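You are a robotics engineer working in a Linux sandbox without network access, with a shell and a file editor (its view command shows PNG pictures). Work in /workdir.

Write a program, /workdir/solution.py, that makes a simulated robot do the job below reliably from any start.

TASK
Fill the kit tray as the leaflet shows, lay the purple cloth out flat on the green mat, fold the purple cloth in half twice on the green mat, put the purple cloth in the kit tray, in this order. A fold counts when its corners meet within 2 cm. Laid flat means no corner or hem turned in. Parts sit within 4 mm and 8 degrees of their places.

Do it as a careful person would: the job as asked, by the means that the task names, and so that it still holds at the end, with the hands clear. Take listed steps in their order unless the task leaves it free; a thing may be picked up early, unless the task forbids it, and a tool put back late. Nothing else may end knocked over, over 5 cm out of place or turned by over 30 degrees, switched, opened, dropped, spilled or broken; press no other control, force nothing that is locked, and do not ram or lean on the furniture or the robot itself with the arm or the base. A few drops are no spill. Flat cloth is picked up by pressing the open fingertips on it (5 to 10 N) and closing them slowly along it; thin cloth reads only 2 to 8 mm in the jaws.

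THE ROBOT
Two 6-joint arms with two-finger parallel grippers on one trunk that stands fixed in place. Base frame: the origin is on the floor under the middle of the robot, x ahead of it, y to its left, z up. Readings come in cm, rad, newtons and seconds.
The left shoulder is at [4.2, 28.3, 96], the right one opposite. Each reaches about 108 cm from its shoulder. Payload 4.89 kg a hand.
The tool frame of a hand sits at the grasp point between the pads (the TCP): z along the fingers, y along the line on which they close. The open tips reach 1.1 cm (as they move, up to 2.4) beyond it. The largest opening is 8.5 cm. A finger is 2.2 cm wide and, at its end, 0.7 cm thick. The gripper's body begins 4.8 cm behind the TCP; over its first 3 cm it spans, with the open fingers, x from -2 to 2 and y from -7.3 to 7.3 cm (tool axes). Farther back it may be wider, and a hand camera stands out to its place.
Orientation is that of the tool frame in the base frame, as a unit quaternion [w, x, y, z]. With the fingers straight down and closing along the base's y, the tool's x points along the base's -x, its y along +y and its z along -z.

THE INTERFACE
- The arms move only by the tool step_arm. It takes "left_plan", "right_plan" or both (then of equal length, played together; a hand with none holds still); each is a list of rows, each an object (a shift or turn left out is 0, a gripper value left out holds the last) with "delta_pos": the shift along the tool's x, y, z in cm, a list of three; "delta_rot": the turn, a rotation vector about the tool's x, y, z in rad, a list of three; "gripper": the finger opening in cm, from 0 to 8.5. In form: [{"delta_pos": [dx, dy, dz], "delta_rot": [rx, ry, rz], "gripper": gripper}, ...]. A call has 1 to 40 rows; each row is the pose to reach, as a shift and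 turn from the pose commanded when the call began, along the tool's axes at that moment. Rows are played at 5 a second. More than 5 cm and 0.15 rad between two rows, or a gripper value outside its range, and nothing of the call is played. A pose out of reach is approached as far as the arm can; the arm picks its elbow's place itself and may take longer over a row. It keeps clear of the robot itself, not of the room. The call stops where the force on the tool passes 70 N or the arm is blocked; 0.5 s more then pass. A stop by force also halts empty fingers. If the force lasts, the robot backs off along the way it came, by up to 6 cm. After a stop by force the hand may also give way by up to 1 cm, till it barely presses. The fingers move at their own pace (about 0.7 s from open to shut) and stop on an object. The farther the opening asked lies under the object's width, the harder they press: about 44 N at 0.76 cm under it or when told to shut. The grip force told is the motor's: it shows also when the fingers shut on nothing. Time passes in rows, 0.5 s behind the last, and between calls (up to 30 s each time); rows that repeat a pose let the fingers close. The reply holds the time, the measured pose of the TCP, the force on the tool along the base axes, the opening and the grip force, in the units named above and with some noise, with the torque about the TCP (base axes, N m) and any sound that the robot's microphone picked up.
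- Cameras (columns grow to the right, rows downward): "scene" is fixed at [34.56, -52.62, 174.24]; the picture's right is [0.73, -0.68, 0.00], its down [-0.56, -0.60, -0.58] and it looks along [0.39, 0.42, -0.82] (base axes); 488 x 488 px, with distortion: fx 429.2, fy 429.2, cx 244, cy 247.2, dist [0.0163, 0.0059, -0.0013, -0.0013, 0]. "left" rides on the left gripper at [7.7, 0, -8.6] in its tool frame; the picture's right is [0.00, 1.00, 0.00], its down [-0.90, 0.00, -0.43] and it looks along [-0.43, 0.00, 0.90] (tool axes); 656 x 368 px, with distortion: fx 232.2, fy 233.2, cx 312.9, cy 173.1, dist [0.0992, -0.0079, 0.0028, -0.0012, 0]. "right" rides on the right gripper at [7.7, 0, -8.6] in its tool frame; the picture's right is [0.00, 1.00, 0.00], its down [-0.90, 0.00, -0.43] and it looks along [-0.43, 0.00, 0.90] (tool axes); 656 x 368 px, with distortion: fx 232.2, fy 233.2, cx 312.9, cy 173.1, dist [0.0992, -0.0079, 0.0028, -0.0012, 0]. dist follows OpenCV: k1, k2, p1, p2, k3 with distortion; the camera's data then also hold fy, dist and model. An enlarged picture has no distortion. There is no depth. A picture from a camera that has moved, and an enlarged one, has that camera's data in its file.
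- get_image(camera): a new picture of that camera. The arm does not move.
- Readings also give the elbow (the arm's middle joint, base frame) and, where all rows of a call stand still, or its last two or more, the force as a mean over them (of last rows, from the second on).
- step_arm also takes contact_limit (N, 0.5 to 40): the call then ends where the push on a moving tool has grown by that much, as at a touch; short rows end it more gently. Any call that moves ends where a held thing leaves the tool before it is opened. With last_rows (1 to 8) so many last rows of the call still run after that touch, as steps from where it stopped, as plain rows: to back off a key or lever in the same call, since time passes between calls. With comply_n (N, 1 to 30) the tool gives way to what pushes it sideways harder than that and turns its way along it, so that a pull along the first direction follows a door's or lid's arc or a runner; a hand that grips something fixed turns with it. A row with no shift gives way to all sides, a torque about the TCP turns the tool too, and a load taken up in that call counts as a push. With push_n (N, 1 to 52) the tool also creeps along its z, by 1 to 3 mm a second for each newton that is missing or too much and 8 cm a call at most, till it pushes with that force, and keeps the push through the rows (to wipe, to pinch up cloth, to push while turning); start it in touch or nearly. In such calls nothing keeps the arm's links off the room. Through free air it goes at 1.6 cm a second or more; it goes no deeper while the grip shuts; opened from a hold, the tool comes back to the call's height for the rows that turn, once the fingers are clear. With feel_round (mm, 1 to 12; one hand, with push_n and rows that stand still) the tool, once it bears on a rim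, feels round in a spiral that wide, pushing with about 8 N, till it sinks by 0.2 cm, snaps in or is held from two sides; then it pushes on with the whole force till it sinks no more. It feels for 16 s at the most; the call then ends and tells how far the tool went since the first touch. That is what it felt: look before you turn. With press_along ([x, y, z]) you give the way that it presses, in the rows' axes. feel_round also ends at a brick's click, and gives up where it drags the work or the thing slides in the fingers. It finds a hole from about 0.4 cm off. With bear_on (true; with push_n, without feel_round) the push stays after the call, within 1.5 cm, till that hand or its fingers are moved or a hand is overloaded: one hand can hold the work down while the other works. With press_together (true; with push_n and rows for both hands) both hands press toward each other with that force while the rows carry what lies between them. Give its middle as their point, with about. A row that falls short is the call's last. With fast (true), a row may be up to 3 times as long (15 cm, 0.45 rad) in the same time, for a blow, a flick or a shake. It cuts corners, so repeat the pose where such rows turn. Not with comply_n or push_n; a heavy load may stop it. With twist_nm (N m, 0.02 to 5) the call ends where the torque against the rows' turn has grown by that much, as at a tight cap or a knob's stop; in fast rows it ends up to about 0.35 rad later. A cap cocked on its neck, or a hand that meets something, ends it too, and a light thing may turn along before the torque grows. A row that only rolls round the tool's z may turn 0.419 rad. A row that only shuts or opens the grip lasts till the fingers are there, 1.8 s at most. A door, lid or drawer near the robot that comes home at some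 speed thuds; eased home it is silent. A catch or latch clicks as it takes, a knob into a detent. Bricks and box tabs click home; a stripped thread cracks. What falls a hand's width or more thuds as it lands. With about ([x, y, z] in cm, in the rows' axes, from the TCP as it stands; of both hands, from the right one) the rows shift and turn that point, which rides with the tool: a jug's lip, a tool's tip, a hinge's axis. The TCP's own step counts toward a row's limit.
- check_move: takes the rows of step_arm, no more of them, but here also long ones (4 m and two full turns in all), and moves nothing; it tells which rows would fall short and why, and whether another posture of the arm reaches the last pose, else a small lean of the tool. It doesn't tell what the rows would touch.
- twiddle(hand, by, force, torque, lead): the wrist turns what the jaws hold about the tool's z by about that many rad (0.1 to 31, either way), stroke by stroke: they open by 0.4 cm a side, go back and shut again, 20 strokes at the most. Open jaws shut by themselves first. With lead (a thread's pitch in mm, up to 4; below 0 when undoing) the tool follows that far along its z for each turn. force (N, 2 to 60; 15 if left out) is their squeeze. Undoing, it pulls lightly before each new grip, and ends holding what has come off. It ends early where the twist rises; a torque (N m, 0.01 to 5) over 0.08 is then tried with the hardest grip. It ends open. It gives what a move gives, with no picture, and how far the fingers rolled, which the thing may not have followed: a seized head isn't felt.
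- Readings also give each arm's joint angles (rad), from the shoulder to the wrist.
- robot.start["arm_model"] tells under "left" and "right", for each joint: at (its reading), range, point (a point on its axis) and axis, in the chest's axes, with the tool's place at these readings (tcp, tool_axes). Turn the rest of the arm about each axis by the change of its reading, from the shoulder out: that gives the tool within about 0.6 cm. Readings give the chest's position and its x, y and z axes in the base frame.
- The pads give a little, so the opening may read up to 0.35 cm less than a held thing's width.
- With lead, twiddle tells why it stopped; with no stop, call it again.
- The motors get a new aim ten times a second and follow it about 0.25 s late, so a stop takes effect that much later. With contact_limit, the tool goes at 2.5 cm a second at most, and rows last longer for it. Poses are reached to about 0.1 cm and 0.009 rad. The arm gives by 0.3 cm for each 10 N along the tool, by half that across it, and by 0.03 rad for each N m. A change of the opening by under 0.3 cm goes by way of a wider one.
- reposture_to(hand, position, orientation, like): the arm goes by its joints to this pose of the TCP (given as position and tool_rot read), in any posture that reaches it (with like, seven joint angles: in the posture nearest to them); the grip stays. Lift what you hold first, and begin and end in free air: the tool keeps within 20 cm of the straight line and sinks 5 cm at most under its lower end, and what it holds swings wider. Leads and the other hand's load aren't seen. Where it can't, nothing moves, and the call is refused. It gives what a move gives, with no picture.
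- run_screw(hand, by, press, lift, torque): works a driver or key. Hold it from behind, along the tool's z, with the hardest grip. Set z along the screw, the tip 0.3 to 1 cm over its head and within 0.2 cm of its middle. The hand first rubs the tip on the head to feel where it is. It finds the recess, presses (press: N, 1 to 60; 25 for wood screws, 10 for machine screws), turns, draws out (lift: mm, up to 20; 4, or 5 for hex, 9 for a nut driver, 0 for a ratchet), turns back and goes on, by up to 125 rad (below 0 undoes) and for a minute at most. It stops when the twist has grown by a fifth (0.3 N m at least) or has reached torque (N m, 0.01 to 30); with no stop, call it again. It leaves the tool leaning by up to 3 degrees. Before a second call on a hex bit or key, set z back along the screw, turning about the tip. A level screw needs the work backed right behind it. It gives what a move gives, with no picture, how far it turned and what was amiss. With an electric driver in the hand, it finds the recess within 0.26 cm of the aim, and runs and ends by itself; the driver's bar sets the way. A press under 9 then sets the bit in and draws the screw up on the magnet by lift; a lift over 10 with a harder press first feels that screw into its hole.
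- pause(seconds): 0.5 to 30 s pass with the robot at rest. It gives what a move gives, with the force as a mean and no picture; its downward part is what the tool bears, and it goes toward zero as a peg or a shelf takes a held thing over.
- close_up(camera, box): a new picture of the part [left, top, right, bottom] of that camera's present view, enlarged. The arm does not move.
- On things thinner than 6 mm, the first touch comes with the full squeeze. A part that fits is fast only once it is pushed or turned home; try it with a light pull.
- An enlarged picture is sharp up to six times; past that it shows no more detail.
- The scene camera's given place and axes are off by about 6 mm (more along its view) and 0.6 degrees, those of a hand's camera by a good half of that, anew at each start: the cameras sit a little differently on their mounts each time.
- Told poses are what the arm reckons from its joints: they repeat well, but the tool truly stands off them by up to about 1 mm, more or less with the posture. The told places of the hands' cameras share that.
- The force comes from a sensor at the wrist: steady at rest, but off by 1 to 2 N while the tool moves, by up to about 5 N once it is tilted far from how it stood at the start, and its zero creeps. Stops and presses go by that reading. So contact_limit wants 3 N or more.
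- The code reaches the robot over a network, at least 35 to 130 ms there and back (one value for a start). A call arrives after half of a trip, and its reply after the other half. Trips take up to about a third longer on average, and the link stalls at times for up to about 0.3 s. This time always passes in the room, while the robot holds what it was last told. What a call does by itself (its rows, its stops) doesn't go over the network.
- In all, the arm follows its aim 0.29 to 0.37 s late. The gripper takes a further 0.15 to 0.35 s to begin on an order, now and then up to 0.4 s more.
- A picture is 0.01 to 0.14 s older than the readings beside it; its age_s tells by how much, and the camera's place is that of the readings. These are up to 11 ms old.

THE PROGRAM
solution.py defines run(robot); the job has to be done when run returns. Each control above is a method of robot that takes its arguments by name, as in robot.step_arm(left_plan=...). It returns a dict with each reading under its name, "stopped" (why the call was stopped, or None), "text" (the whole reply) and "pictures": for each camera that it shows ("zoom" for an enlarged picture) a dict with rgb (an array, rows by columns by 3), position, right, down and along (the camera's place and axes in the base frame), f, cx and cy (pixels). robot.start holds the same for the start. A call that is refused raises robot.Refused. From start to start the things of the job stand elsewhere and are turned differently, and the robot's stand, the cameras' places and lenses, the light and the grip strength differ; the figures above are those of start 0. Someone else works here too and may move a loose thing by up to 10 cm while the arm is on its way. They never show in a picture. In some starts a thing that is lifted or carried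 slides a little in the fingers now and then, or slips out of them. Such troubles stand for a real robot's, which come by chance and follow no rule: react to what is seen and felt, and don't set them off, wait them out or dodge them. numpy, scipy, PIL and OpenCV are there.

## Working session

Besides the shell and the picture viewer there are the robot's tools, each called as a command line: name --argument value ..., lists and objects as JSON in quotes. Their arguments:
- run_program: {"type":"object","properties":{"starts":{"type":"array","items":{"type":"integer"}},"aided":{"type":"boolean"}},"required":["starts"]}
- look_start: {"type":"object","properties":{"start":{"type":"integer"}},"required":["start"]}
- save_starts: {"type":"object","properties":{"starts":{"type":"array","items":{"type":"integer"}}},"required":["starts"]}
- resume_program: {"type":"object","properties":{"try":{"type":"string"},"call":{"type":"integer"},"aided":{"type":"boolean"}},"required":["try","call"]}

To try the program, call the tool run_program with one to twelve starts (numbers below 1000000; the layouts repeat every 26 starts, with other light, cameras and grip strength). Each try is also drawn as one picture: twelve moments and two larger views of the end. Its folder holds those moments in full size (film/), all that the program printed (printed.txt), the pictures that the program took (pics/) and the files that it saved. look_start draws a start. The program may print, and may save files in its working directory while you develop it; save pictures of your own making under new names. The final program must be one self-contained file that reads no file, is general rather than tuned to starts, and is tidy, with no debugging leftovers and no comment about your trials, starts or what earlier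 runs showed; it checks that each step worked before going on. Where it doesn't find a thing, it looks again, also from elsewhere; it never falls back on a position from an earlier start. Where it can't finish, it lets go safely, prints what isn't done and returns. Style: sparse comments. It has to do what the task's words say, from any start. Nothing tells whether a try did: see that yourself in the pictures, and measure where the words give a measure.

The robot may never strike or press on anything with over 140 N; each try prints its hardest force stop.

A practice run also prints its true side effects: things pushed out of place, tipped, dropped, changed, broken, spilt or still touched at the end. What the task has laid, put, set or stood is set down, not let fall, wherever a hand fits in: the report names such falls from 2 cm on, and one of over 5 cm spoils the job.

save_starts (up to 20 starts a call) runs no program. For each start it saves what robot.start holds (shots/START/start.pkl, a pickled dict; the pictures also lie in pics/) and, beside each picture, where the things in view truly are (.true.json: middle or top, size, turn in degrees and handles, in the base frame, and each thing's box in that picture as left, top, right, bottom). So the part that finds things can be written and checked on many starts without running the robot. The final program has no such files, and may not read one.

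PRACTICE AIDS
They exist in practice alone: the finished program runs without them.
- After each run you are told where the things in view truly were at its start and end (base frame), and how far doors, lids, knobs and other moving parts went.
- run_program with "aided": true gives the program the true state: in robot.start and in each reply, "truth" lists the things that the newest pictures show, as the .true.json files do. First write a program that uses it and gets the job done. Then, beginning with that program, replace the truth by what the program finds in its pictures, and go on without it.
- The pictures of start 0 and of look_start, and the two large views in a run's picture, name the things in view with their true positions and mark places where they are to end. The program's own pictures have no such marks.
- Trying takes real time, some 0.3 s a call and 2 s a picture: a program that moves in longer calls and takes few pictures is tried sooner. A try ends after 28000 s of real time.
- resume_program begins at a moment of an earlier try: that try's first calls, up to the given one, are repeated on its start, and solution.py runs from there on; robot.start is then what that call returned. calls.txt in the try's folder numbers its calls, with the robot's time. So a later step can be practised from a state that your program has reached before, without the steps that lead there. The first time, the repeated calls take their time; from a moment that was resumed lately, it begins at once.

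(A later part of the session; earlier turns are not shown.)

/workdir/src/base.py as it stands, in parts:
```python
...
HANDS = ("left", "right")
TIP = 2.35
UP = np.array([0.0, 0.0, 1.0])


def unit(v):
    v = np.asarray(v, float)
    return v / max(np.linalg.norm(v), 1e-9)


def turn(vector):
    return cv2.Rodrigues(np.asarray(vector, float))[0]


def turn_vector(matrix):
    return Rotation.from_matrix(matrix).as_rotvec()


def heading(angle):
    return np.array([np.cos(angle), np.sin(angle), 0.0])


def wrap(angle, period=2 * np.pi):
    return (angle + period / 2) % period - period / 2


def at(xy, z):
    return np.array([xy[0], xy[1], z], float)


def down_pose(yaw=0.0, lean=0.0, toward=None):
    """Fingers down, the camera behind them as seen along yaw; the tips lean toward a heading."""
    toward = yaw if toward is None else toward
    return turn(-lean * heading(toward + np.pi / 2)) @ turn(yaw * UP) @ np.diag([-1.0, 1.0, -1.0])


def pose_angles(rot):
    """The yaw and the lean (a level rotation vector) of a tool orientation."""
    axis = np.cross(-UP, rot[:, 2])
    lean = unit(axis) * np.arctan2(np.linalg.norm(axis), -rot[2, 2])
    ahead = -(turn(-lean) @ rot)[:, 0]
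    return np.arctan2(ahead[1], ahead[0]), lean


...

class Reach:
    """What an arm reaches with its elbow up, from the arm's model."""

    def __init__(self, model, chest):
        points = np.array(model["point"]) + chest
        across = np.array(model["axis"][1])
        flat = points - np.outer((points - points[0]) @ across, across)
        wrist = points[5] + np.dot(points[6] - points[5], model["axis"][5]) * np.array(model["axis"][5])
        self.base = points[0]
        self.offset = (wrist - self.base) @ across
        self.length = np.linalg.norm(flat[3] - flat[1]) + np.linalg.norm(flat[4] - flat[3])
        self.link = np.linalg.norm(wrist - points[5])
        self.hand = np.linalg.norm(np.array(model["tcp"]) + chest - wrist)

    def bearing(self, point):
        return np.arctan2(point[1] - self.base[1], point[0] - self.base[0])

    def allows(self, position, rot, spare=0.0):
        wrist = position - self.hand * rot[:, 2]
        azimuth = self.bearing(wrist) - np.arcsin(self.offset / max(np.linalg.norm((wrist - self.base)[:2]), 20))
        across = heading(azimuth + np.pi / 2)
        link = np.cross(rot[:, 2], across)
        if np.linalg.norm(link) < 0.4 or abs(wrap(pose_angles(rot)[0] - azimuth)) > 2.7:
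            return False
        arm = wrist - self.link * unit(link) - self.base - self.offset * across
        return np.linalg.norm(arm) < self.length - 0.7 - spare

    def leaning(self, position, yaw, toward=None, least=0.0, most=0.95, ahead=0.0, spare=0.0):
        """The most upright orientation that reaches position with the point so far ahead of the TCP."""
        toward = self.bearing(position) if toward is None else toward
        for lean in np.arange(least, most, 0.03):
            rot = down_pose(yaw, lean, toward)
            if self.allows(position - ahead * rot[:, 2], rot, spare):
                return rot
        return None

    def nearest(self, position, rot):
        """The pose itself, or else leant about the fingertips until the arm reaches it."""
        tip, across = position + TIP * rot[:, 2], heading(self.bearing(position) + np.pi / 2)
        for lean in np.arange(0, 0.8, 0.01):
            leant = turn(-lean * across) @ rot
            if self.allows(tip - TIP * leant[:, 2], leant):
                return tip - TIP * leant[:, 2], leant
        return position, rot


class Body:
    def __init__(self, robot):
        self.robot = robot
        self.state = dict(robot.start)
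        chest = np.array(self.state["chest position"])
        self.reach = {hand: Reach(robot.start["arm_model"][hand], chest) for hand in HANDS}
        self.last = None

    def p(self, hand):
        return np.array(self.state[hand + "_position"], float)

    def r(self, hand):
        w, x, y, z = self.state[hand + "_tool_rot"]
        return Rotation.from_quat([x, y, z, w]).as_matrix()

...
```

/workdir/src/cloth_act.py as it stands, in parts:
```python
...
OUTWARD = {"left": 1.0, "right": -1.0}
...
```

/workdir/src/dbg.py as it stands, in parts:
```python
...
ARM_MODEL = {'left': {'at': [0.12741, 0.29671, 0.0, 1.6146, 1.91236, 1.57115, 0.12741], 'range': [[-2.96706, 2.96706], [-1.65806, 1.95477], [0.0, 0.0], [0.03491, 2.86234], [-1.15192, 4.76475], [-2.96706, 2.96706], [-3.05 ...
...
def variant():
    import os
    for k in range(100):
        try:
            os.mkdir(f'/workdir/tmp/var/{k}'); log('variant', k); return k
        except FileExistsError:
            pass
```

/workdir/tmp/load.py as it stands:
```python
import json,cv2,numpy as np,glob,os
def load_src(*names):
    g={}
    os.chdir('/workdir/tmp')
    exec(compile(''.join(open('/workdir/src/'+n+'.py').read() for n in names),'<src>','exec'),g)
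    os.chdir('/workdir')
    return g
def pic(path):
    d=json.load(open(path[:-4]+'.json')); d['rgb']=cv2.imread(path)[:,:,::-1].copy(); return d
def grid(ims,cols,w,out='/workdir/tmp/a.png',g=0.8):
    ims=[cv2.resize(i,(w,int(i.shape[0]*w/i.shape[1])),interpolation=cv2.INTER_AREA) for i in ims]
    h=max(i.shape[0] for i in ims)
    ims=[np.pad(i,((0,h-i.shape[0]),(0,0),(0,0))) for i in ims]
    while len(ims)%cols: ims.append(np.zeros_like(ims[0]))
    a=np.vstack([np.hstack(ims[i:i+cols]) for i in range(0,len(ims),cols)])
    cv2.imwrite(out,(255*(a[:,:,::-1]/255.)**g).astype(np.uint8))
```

View /workdir/tmp/a.png

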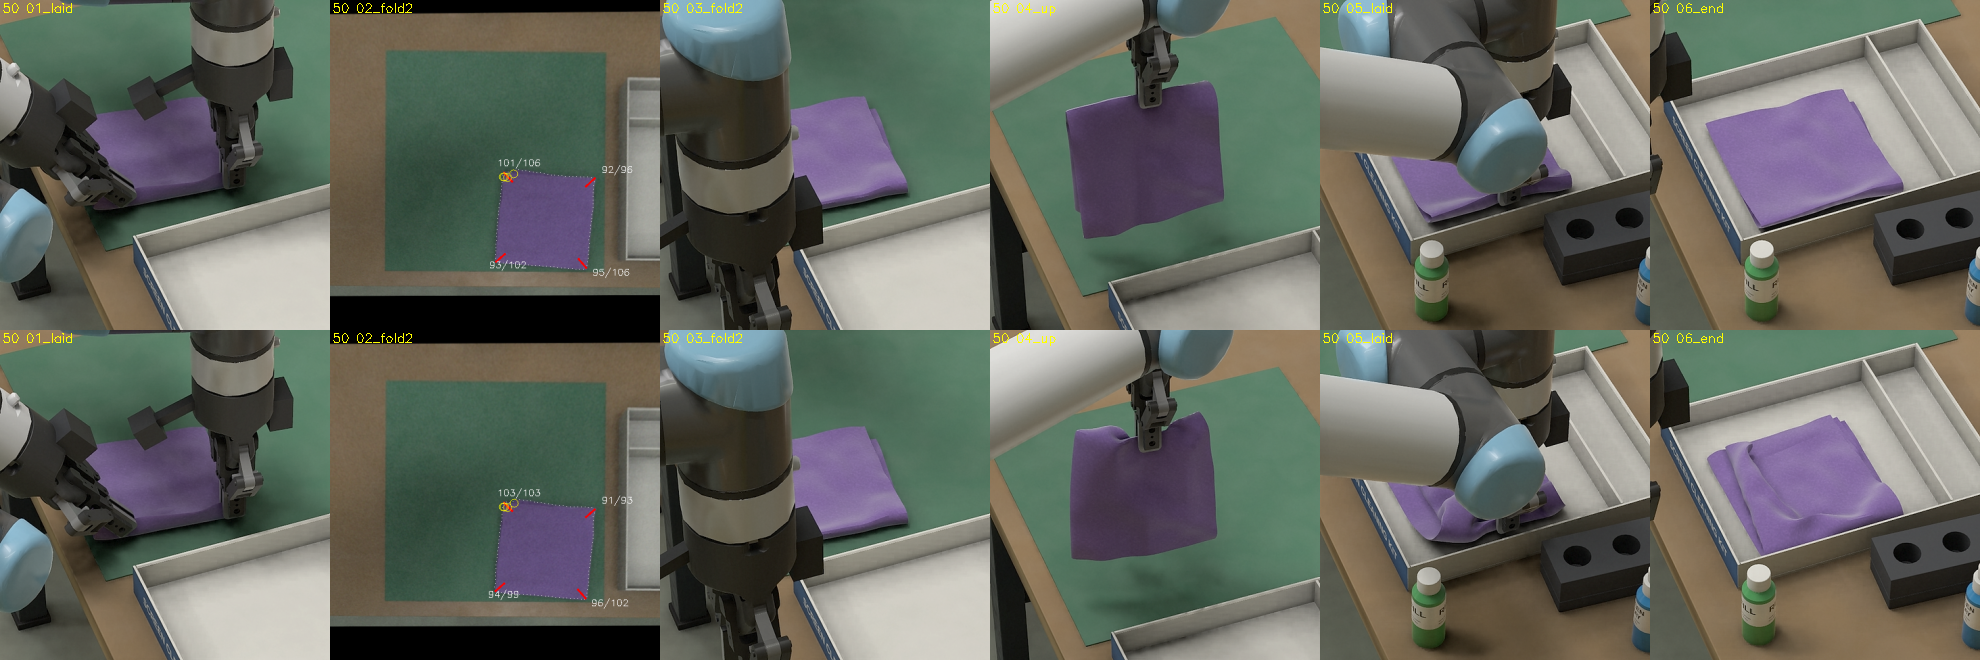

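```bash
cd /workdir
cat > tmp/t2.py <<'EOF'
import json,numpy as np,glob
for s in range(26):
    T={}
    for f in glob.glob(f'/workdir/shots/{s}/pics/*.true.json'):
        for t in json.load(open(f))['things']:
            T[t['name']+('g' if 'top' in t and t['name']=='kit tray' else '')]=t
    c=T['purple cloth']; m=np.array(T['green mat']['top']); t=T['kit tray']
    oc=np.array(c['own_corners'])[:,:2]-c['centre'][:2]
    a=np.radians(t['yaw']); R=np.array([[np.cos(a),-np.sin(a)],[np.sin(a),np.cos(a)]])
    P=np.array(t['centre'][:2])+np.array([[1,1],[1,-1],[-1,-1],[-1,1]])*[10.8,14]@R.T
    print(s,'mat',m[:2],'cloth',np.round(np.array(c['centre'][:2])-m[:2]),oc.round().astype(int).tolist(),c['lies_open'],'tray',np.round(t['centre'][:2]).astype(int),int(t['yaw']),'ov',round(P[:,1].max()-(m[1]-18),1))
EOF
python3 tmp/t2.py
```

```text
0 mat [81.5 11.5] cloth [ 8. 25.] [[-7, 4], [-2, -1], [-6, -4], [6, 11]] 0.24 tray [ 83 -20] -91 ov -2.1
1 mat [81.5 -3.5] cloth [-1. 24.] [[-6, 7], [-1, -1], [-5, -3], [8, 9]] 0.24 tray [ 84 -23] 103 ov 12.3
2 mat [81.5 11.5] cloth [ 4. 29.] [[-6, 8], [-2, 1], [-5, -4], [11, 6]] 0.28 tray [ 83 -11] 114 ov 11.0
3 mat [81.5  1.5] cloth [ 4. 28.] [[-5, 7], [-2, -1], [-7, -4], [8, 7]] 0.22 tray [ 78 -20] -176 ov 11.3
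4 mat [81.5  6.5] cloth [ 2. 30.] [[-6, 8], [-3, 0], [-3, -13], [10, 8]] 0.33 tray [ 80 -15] 177 ov 11.2
5 mat [81.5 11.5] cloth [-1. 31.] [[-7, 6], [-5, 0], [-6, -4], [9, 7]] 0.23 tray [81 -8] 110 ov 12.9
6 mat [81.5  1.5] cloth [ 8. 29.] [[-6, 8], [-3, 0], [2, -15], [7, 9]] 0.35 tray [ 82 -23] 176 ov 8.1
7 mat [81.5 11.5] cloth [ 8. 29.] [[-10, 3], [-2, 0], [2, -7], [1, 12]] 0.31 tray [ 85 -15] 99 ov 4.3
8 mat [86.5 -3.5] cloth [-1. 24.] [[-6, 8], [-1, 0], [-4, -2], [7, 8]] 0.25 tray [ 92 -25] 104 ov 10.4
9 mat [86.5 -3.5] cloth [-4. 28.] [[-8, 4], [-2, -1], [-3, -7], [5, 11]] 0.25 tray [ 86 -27] 146 ov 12.1
10 mat [81.5 11.5] cloth [ 0. 29.] [[-7, 8], [-5, 0], [-5, -6], [12, 8]] 0.31 tray [ 81 -16] -90 ov 1.8
11 mat [81.5  6.5] cloth [-4. 25.] [[-9, 5], [-2, -1], [-2, -7], [7, 11]] 0.27 tray [ 83 -16] -127 ov 12.1
12 mat [86.5 11.5] cloth [-3. 33.] [[-9, 1], [-3, -2], [-2, -7], [2, 11]] 0.26 tray [ 91 -17] 76 ov 3.4
13 mat [81.5  6.5] cloth [ 4. 29.] [[-8, 4], [-2, -2], [-5, -5], [4, 9]] 0.22 tray [ 87 -13] 0 ov 12.2
14 mat [81.5 -3.5] cloth [-3. 30.] [[-8, 7], [-3, 0], [0, -13], [10, 10]] 0.36 tray [ 78 -26] -177 ov 9.5
15 mat [81.5 11.5] cloth [-3. 24.] [[-6, 7], [-3, 1], [-5, 0], [6, 10]] 0.26 tray [ 85 -10] 139 ov 13.7
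16 mat [81.5 11.5] cloth [ 3. 26.] [[-6, 7], [-2, 0], [-5, -4], [6, 8]] 0.24 tray [ 78 -12] -173 ov 9.8
17 mat [81.5  6.5] cloth [-2. 25.] [[-5, 8], [-2, 0], [-6, -3], [7, 7]] 0.26 tray [ 85 -20] 75 ov 5.1
18 mat [81.5 11.5] cloth [-2. 30.] [[-6, 6], [0, 0], [-6, -3], [6, 9]] 0.24 tray [ 81 -12] -115 ov 10.0
19 mat [81.5  1.5] cloth [ 1. 22.] [[-9, 2], [-2, -1], [-3, -6], [1, 11]] 0.21 tray [ 84 -26] 173 ov 5.5
20 mat [81.5  1.5] cloth [-7. 28.] [[-6, 7], [-2, 0], [-5, -4], [8, 8]] 0.26 tray [ 89 -22] -67 ov 9.5
21 mat [81.5 16.5] cloth [-0. 30.] [[-10, 4], [-4, 0], [0, -12], [7, 10]] 0.29 tray [81 -5] 93 ov 8.4
22 mat [81.5  6.5] cloth [-2. 28.] [[-6, 6], [-1, 0], [-7, -4], [10, 7]] 0.23 tray [ 85 -16] -107 ov 10.4
23 mat [81.5 16.5] cloth [-1. 27.] [[-9, 4], [-2, 0], [-3, -4], [7, 12]] 0.27 tray [86 -3] 150 ov 15.9
24 mat [86.5 16.5] cloth [-3. 31.] [[-9, 5], [-2, -2], [-4, -5], [2, 11]] 0.24 tray [ 84 -14] -90 ov -2.2
25 mat [86.5 11.5] cloth [ 8. 25.] [[-9, 6], [-1, 0], [2, -14], [8, 11]] 0.34 tray [ 85 -17] 177 ov 4.2
```

```bash
cd /workdir; python3 - <<'EOF'
import cv2,glob,numpy as np
ims=[]
for d in sorted(glob.glob('runs/009_*')):
    f=sorted(glob.glob(d+'/v01*'))[0]; im=cv2.imread(f)[100:440,100:440]
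    im=(255*(im/255.)**0.6).astype(np.uint8); cv2.putText(im,d[9:],(2,14),0,.5,(0,255,255),1); ims.append(cv2.resize(im,(460,460)))
cv2.imwrite('tmp/a.png',np.vstack([np.hstack(ims[:4]),np.hstack(ims[4:])]))
EOF
```

```text
(no output)
```

View /workdir/tmp/a.png

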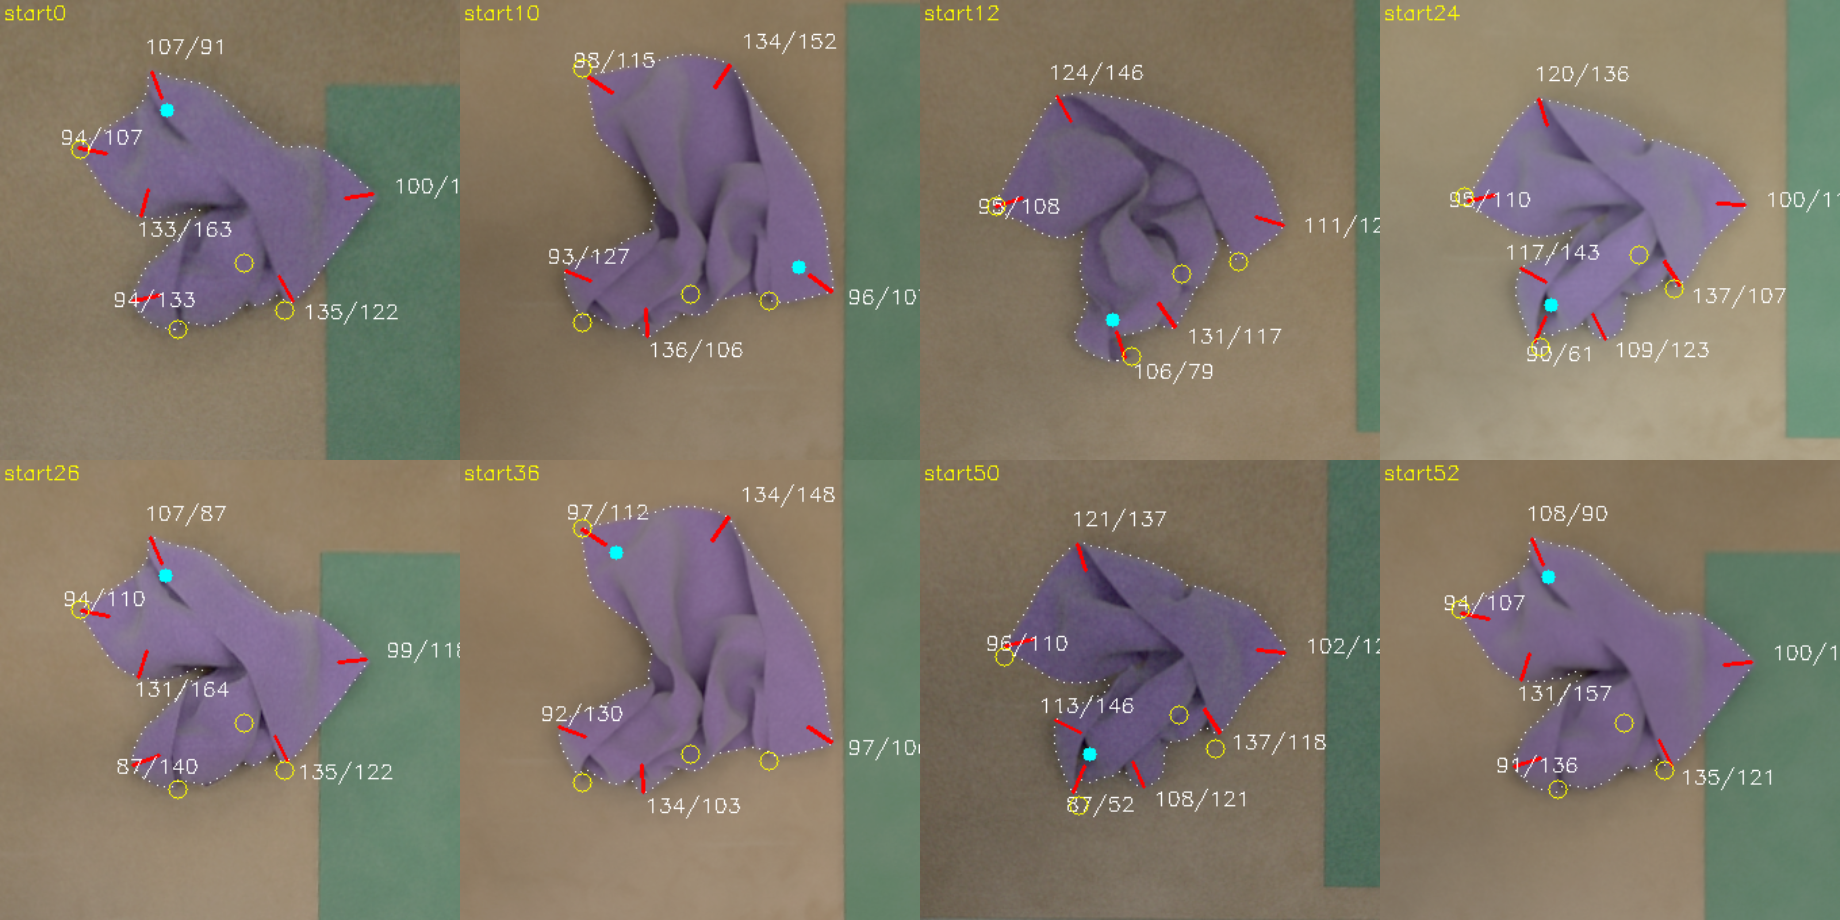

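```bash
cd /workdir/src; python3 - <<'EOF'
s=open('base.py').read()
a=s.index('class Reach:')
e=s.index('    def leaning(')
s=s[:a]+'''class Reach:
    """Where an arm's links lie and what it reaches with its elbow up, from the arm's model."""

    def __init__(self, model, chest):
        points = np.array(model["point"]) + chest
        across = np.array(model["axis"][1])
        flat = points - np.outer((points - points[0]) @ across, across)
        wrist = points[5] + np.dot(points[6] - points[5], model["axis"][5]) * np.array(model["axis"][5])
        self.base = points[0]
        self.offset = (wrist - self.base) @ across
        self.upper, self.fore = np.linalg.norm(flat[3] - flat[1]), np.linalg.norm(flat[4] - flat[3])
        self.link = np.linalg.norm(wrist - points[5])
        self.hand = np.linalg.norm(np.array(model["tcp"]) + chest - wrist)

    def bearing(self, point):
        return np.arctan2(point[1] - self.base[1], point[0] - self.base[0])

    def joints(self, position, rot):
        """The arm's azimuth and its three wrist joints, from the hand inward."""
        wrist = position - self.hand * rot[:, 2]
        azimuth = self.bearing(wrist) - np.arcsin(self.offset / max(np.linalg.norm((wrist - self.base)[:2]), 20))
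        across = heading(azimuth + np.pi / 2)
        middle = wrist - self.link * unit(np.cross(rot[:, 2], across))
        return azimuth, wrist, middle, middle - self.offset * across

    def allows(self, position, rot, spare=0.0):
        azimuth, _, _, inner = self.joints(position, rot)
        if abs(rot[:, 2] @ heading(azimuth + np.pi / 2)) > 0.9 or abs(wrap(pose_angles(rot)[0] - azimuth)) > 2.7:
            return False
        return np.linalg.norm(inner - self.base) < self.upper + self.fore - 0.7 - spare

    def spheres(self, position, rot):
        """Rows of x, y, z and radius that cover the hand (first) and the arm up to the elbow."""
        azimuth, wrist, middle, inner = self.joints(position, rot)
        span = min(np.linalg.norm(inner - self.base), self.upper + self.fore - 1e-3)
        bend = np.arccos((self.upper ** 2 + span ** 2 - self.fore ** 2) / (2 * self.upper * span))
        elbow = self.base + self.upper * turn(-bend * heading(azimuth + np.pi / 2)) @ unit(inner - self.base)
        links = ((position - 14 * rot[:, 2], wrist - 3 * rot[:, 2], 4), (wrist, middle + 0.3 * (middle - wrist), 4), (middle, inner + 0.2 * (inner - middle), 5), (inner, elbow, 11))
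        arm = np.vstack([np.linspace(first, last, count) for first, last, count in links])
        return np.vstack([np.column_stack([position + HAND_SHAPE[:, :3] @ rot.T, HAND_SHAPE[:, 3]]), np.column_stack([arm, np.full(len(arm), ARM_RADIUS)])])

'''+s[e:]
s=s.replace('''UP = np.array([0.0, 0.0, 1.0])
''','''UP = np.array([0.0, 0.0, 1.0])
ARM_RADIUS = 4.5
HAND_SHAPE = np.array([[0, y, z, radius] for y, z, radius in ((1.8, 1.2, 1.3), (2.5, -1.5, 1.5), (3.5, -4.5, 2.2), (3.0, -7.5, 2.5)) for y in (y, -y)]
                      + [[0, 0, -11, 4.0], [7.9, 0, -9.5, 2.2], [5.5, 0, -13, 1.5], [-4.5, 0, -15, 2.3]])
''')
s=s.replace('''class Body:
''','''def gap(first, second):
    return (np.linalg.norm(first[:, None, :3] - second[:, :3], axis=-1) - first[:, None, 3] - second[:, 3]).min()


class Body:
''')
open('base.py','w').write(s)
EOF
cat > exp7.py <<'EOF'

def run(robot):
    import pickle
    b = Body(robot)
    rng = np.random.default_rng(variant())
    out = []
    while len(out) < 150:
        mid = np.array([rng.uniform(70, 90), rng.uniform(-10, 25), rng.choice([78, 95])])
        a = np.pi / 2 + rng.uniform(-1.7, 1.7); half = rng.uniform(3, 14)
        P = {h: mid + OUTWARD[h] * half * heading(a) for h in HANDS}
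        Rr = {h: down_pose(rng.uniform(-2, 2), rng.uniform(0, 0.6), b.reach[h].bearing(P[h]) + rng.uniform(-1.5, 1.5)) for h in HANDS}
        if not all(b.reach[h].allows(P[h], Rr[h], 1) for h in HANDS): continue
        S = [b.reach[h].spheres(P[h], Rr[h]) for h in HANDS]
        if not -2 < gap(*S) < 8: continue
        plans = {}
        for h in HANDS:
            r0 = b.r(h); far = P[h] - 0.3 * at(P[h] - b.reach[h].base, 0) + [0, OUTWARD[h] * 10, 0]
            plans[h + '_plan'] = [{'delta_pos': (r0.T @ (p - b.p(h))).tolist(), 'delta_rot': turn_vector(r0.T @ r).tolist(), 'gripper': 4} for p, r in ((far, b.r(h)), (far, Rr[h]), (P[h], Rr[h]))]
        rep = robot.check_move(**plans)
        out.append((P, Rr, rep['text']))
    pickle.dump(out, open('checks.pkl', 'wb'))
EOF
cat base.py dbg.py cloth_see.py cloth_act.py exp7.py > ../solution.py; rm -rf ../tmp/var; mkdir ../tmp/var
```

```text
(no output)
```

run_program --starts '[0]' --aided true

```text
start 0: the program ran to its end; ended at 10 s after 150 calls; force stops 0; side effects: none; picture: runs/026_start0/film.png
truly, at the start (base frame, cm): kit tray middle [83.1, -19.6, 75.7], turned -91.0 degrees; foam block middle [73.5, -35.4, 76.1], turned 2.0 degrees; blue spray bottle middle [75.7, -44.5, 78.8], turned -178.0 degrees; green refill bottle middle [88.0, -56.2, 78.1], turned -105.0 degrees; yellow swab tube middle [83.8, -49.5, 77.6], turned -94.0 degrees; red lens brush middle [93.0, -35.1, 77.9], turned -154.0 degrees; purple cloth middle [89.0, 36.3, 76.1], its own corners [[81.7, 40.1, 74.2], [86.6, 35.3, 74.1], [83.1, 32.3, 75.7], [95.0, 47.4, 74.1]], 24% lying open; green mat top [81.5, 11.5, 74.2], turned -90.0 degrees; kit tray top [80.1, -19.5, 74.3], turned -91.0 degrees
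truly, at the end (base frame, cm): kit tray middle [83.1, -19.6, 75.7], turned -91.0 degrees; foam block middle [73.5, -35.4, 76.1], turned 2.0 degrees; blue spray bottle middle [75.7, -44.5, 78.8], turned -178.0 degrees; green refill bottle middle [88.0, -56.2, 78.1], turned -105.0 degrees; yellow swab tube middle [83.8, -49.5, 77.6], turned -94.0 degrees; red lens brush middle [93.0, -35.1, 77.9], turned -154.0 degrees; purple cloth middle [89.0, 36.3, 76.1], its own corners [[81.7, 40.1, 74.2], [86.6, 35.3, 74.1], [83.1, 32.3, 75.7], [95.0, 47.4, 74.1]], 24% lying open; green mat top [81.5, 11.5, 74.2], turned -90.0 degrees; kit tray top [80.1, -19.5, 74.3], turned -91.0 degrees
```

```bash
cd /workdir; cat > tmp/t3.py <<'EOF'
import sys,pickle,re,collections; sys.path.insert(0,'/workdir/tmp')
from load import *
g=load_src('base','dbg'); globals().update(g)
R={h:Reach(ARM_MODEL[h],np.array([0,0,96.])) for h in HANDS}
o=pickle.load(open('/workdir/runs/026_start0/checks.pkl','rb'))
C=collections.defaultdict(list); n=len(HAND_SHAPE)
for P,Rr,t in o:
    S=[R[h].spheres(P[h],Rr[h]) for h in HANDS]
    k=re.sub(r'[\d.]+ (cm|rad)','#',t).replace('left','X').replace('right','X'); k=' / '.join(sorted(set(re.findall(r'row \d: ([^;]*)',k)))) or k[:60]
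    C[k].append(round(gap(*S),1))
for k,v in C.items(): print(k,len(v),sorted(map(float,v)))
EOF
python3 tmp/t3.py
```

```text
every row is in reach 148 [-1.9, -1.8, -1.7, -1.4, -1.2, -1.2, -1.2, -1.2, -1.1, -1.1, -1.1, -1.1, -1.1, -1.1, -1.0, -1.0, -1.0, -0.8, -0.7, -0.7, -0.6, -0.6, -0.5, -0.4, -0.3, -0.3, -0.2, -0.2, 0.1, 0.1, 0.1, 0.2, 0.2, 0.2, 0.3, 0.3, 0.4, 0.4, 0.4, 0.5, 0.5, 0.7, 0.7, 0.7, 0.7, 0.9, 0.9, 1.0, 1.0, 1.1, 1.1, 1.1, 1.2, 1.3, 1.3, 1.5, 1.5, 1.5, 1.5, 1.6, 1.7, 1.8, 1.8, 1.8, 1.9, 1.9, 2.1, 2.1, 2.2, 2.2, 2.2, 2.3, 2.3, 2.4, 2.5, 2.6, 2.6, 2.7, 2.7, 2.9, 3.2, 3.2, 3.3, 3.3, 3.3, 3.4, 3.4, 3.5, 3.5, 3.6, 3.6, 3.6, 3.6, 3.6, 3.7, 3.7, 3.7, 3.7, 3.8, 3.8, 3.9, 4.0, 4.1, 4.1, 4.2, 4.3, 4.3, 4.4, 4.5, 4.5, 4.7, 4.7, 4.8, 5.0, 5.1, 5.2, 5.2, 5.5, 5.6, 5.6, 5.6, 5.7, 5.7, 5.8, 6.1, 6.2, 6.3, 6.3, 6.6, 6.6, 6.7, 6.8, 6.8, 6.9, 7.1, 7.3, 7.5, 7.5, 7.6, 7.7, 7.7, 7.7, 7.7, 7.8, 7.8, 7.8, 7.8, 8.0]
the arm would meet the other arm 2 [-1.8, -1.2]
```

```bash
cd /workdir; ls; ls src tmp | head -80; wc -l src/*.py
```

```text
pics
runs
shots
solution.py
src
start0
tmp
src:
base.py
cloth_act.py
cloth_see.py
dbg.py
exp1.py
exp2.py
exp3.py
exp4.py
exp4b.py
exp4lib.py
exp5.py
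exp6.py
exp7.py
expc.py
expc_lib.py

tmp:
a.png
load.py
log.txt
m0.png
m1.png
m2.png
mm.py
mont.py
ortho.py
sheet.py
t1.py
t2.py
t3.py
var
  247 src/base.py
  213 src/cloth_act.py
   84 src/cloth_see.py
   58 src/dbg.py
   36 src/exp1.py
   44 src/exp2.py
   13 src/exp3.py
   21 src/exp4.py
   68 src/exp4b.py
   63 src/exp4lib.py
   41 src/exp5.py
   34 src/exp6.py
   21 src/exp7.py
   71 src/expc.py
   50 src/expc_lib.py
 1064 total
```

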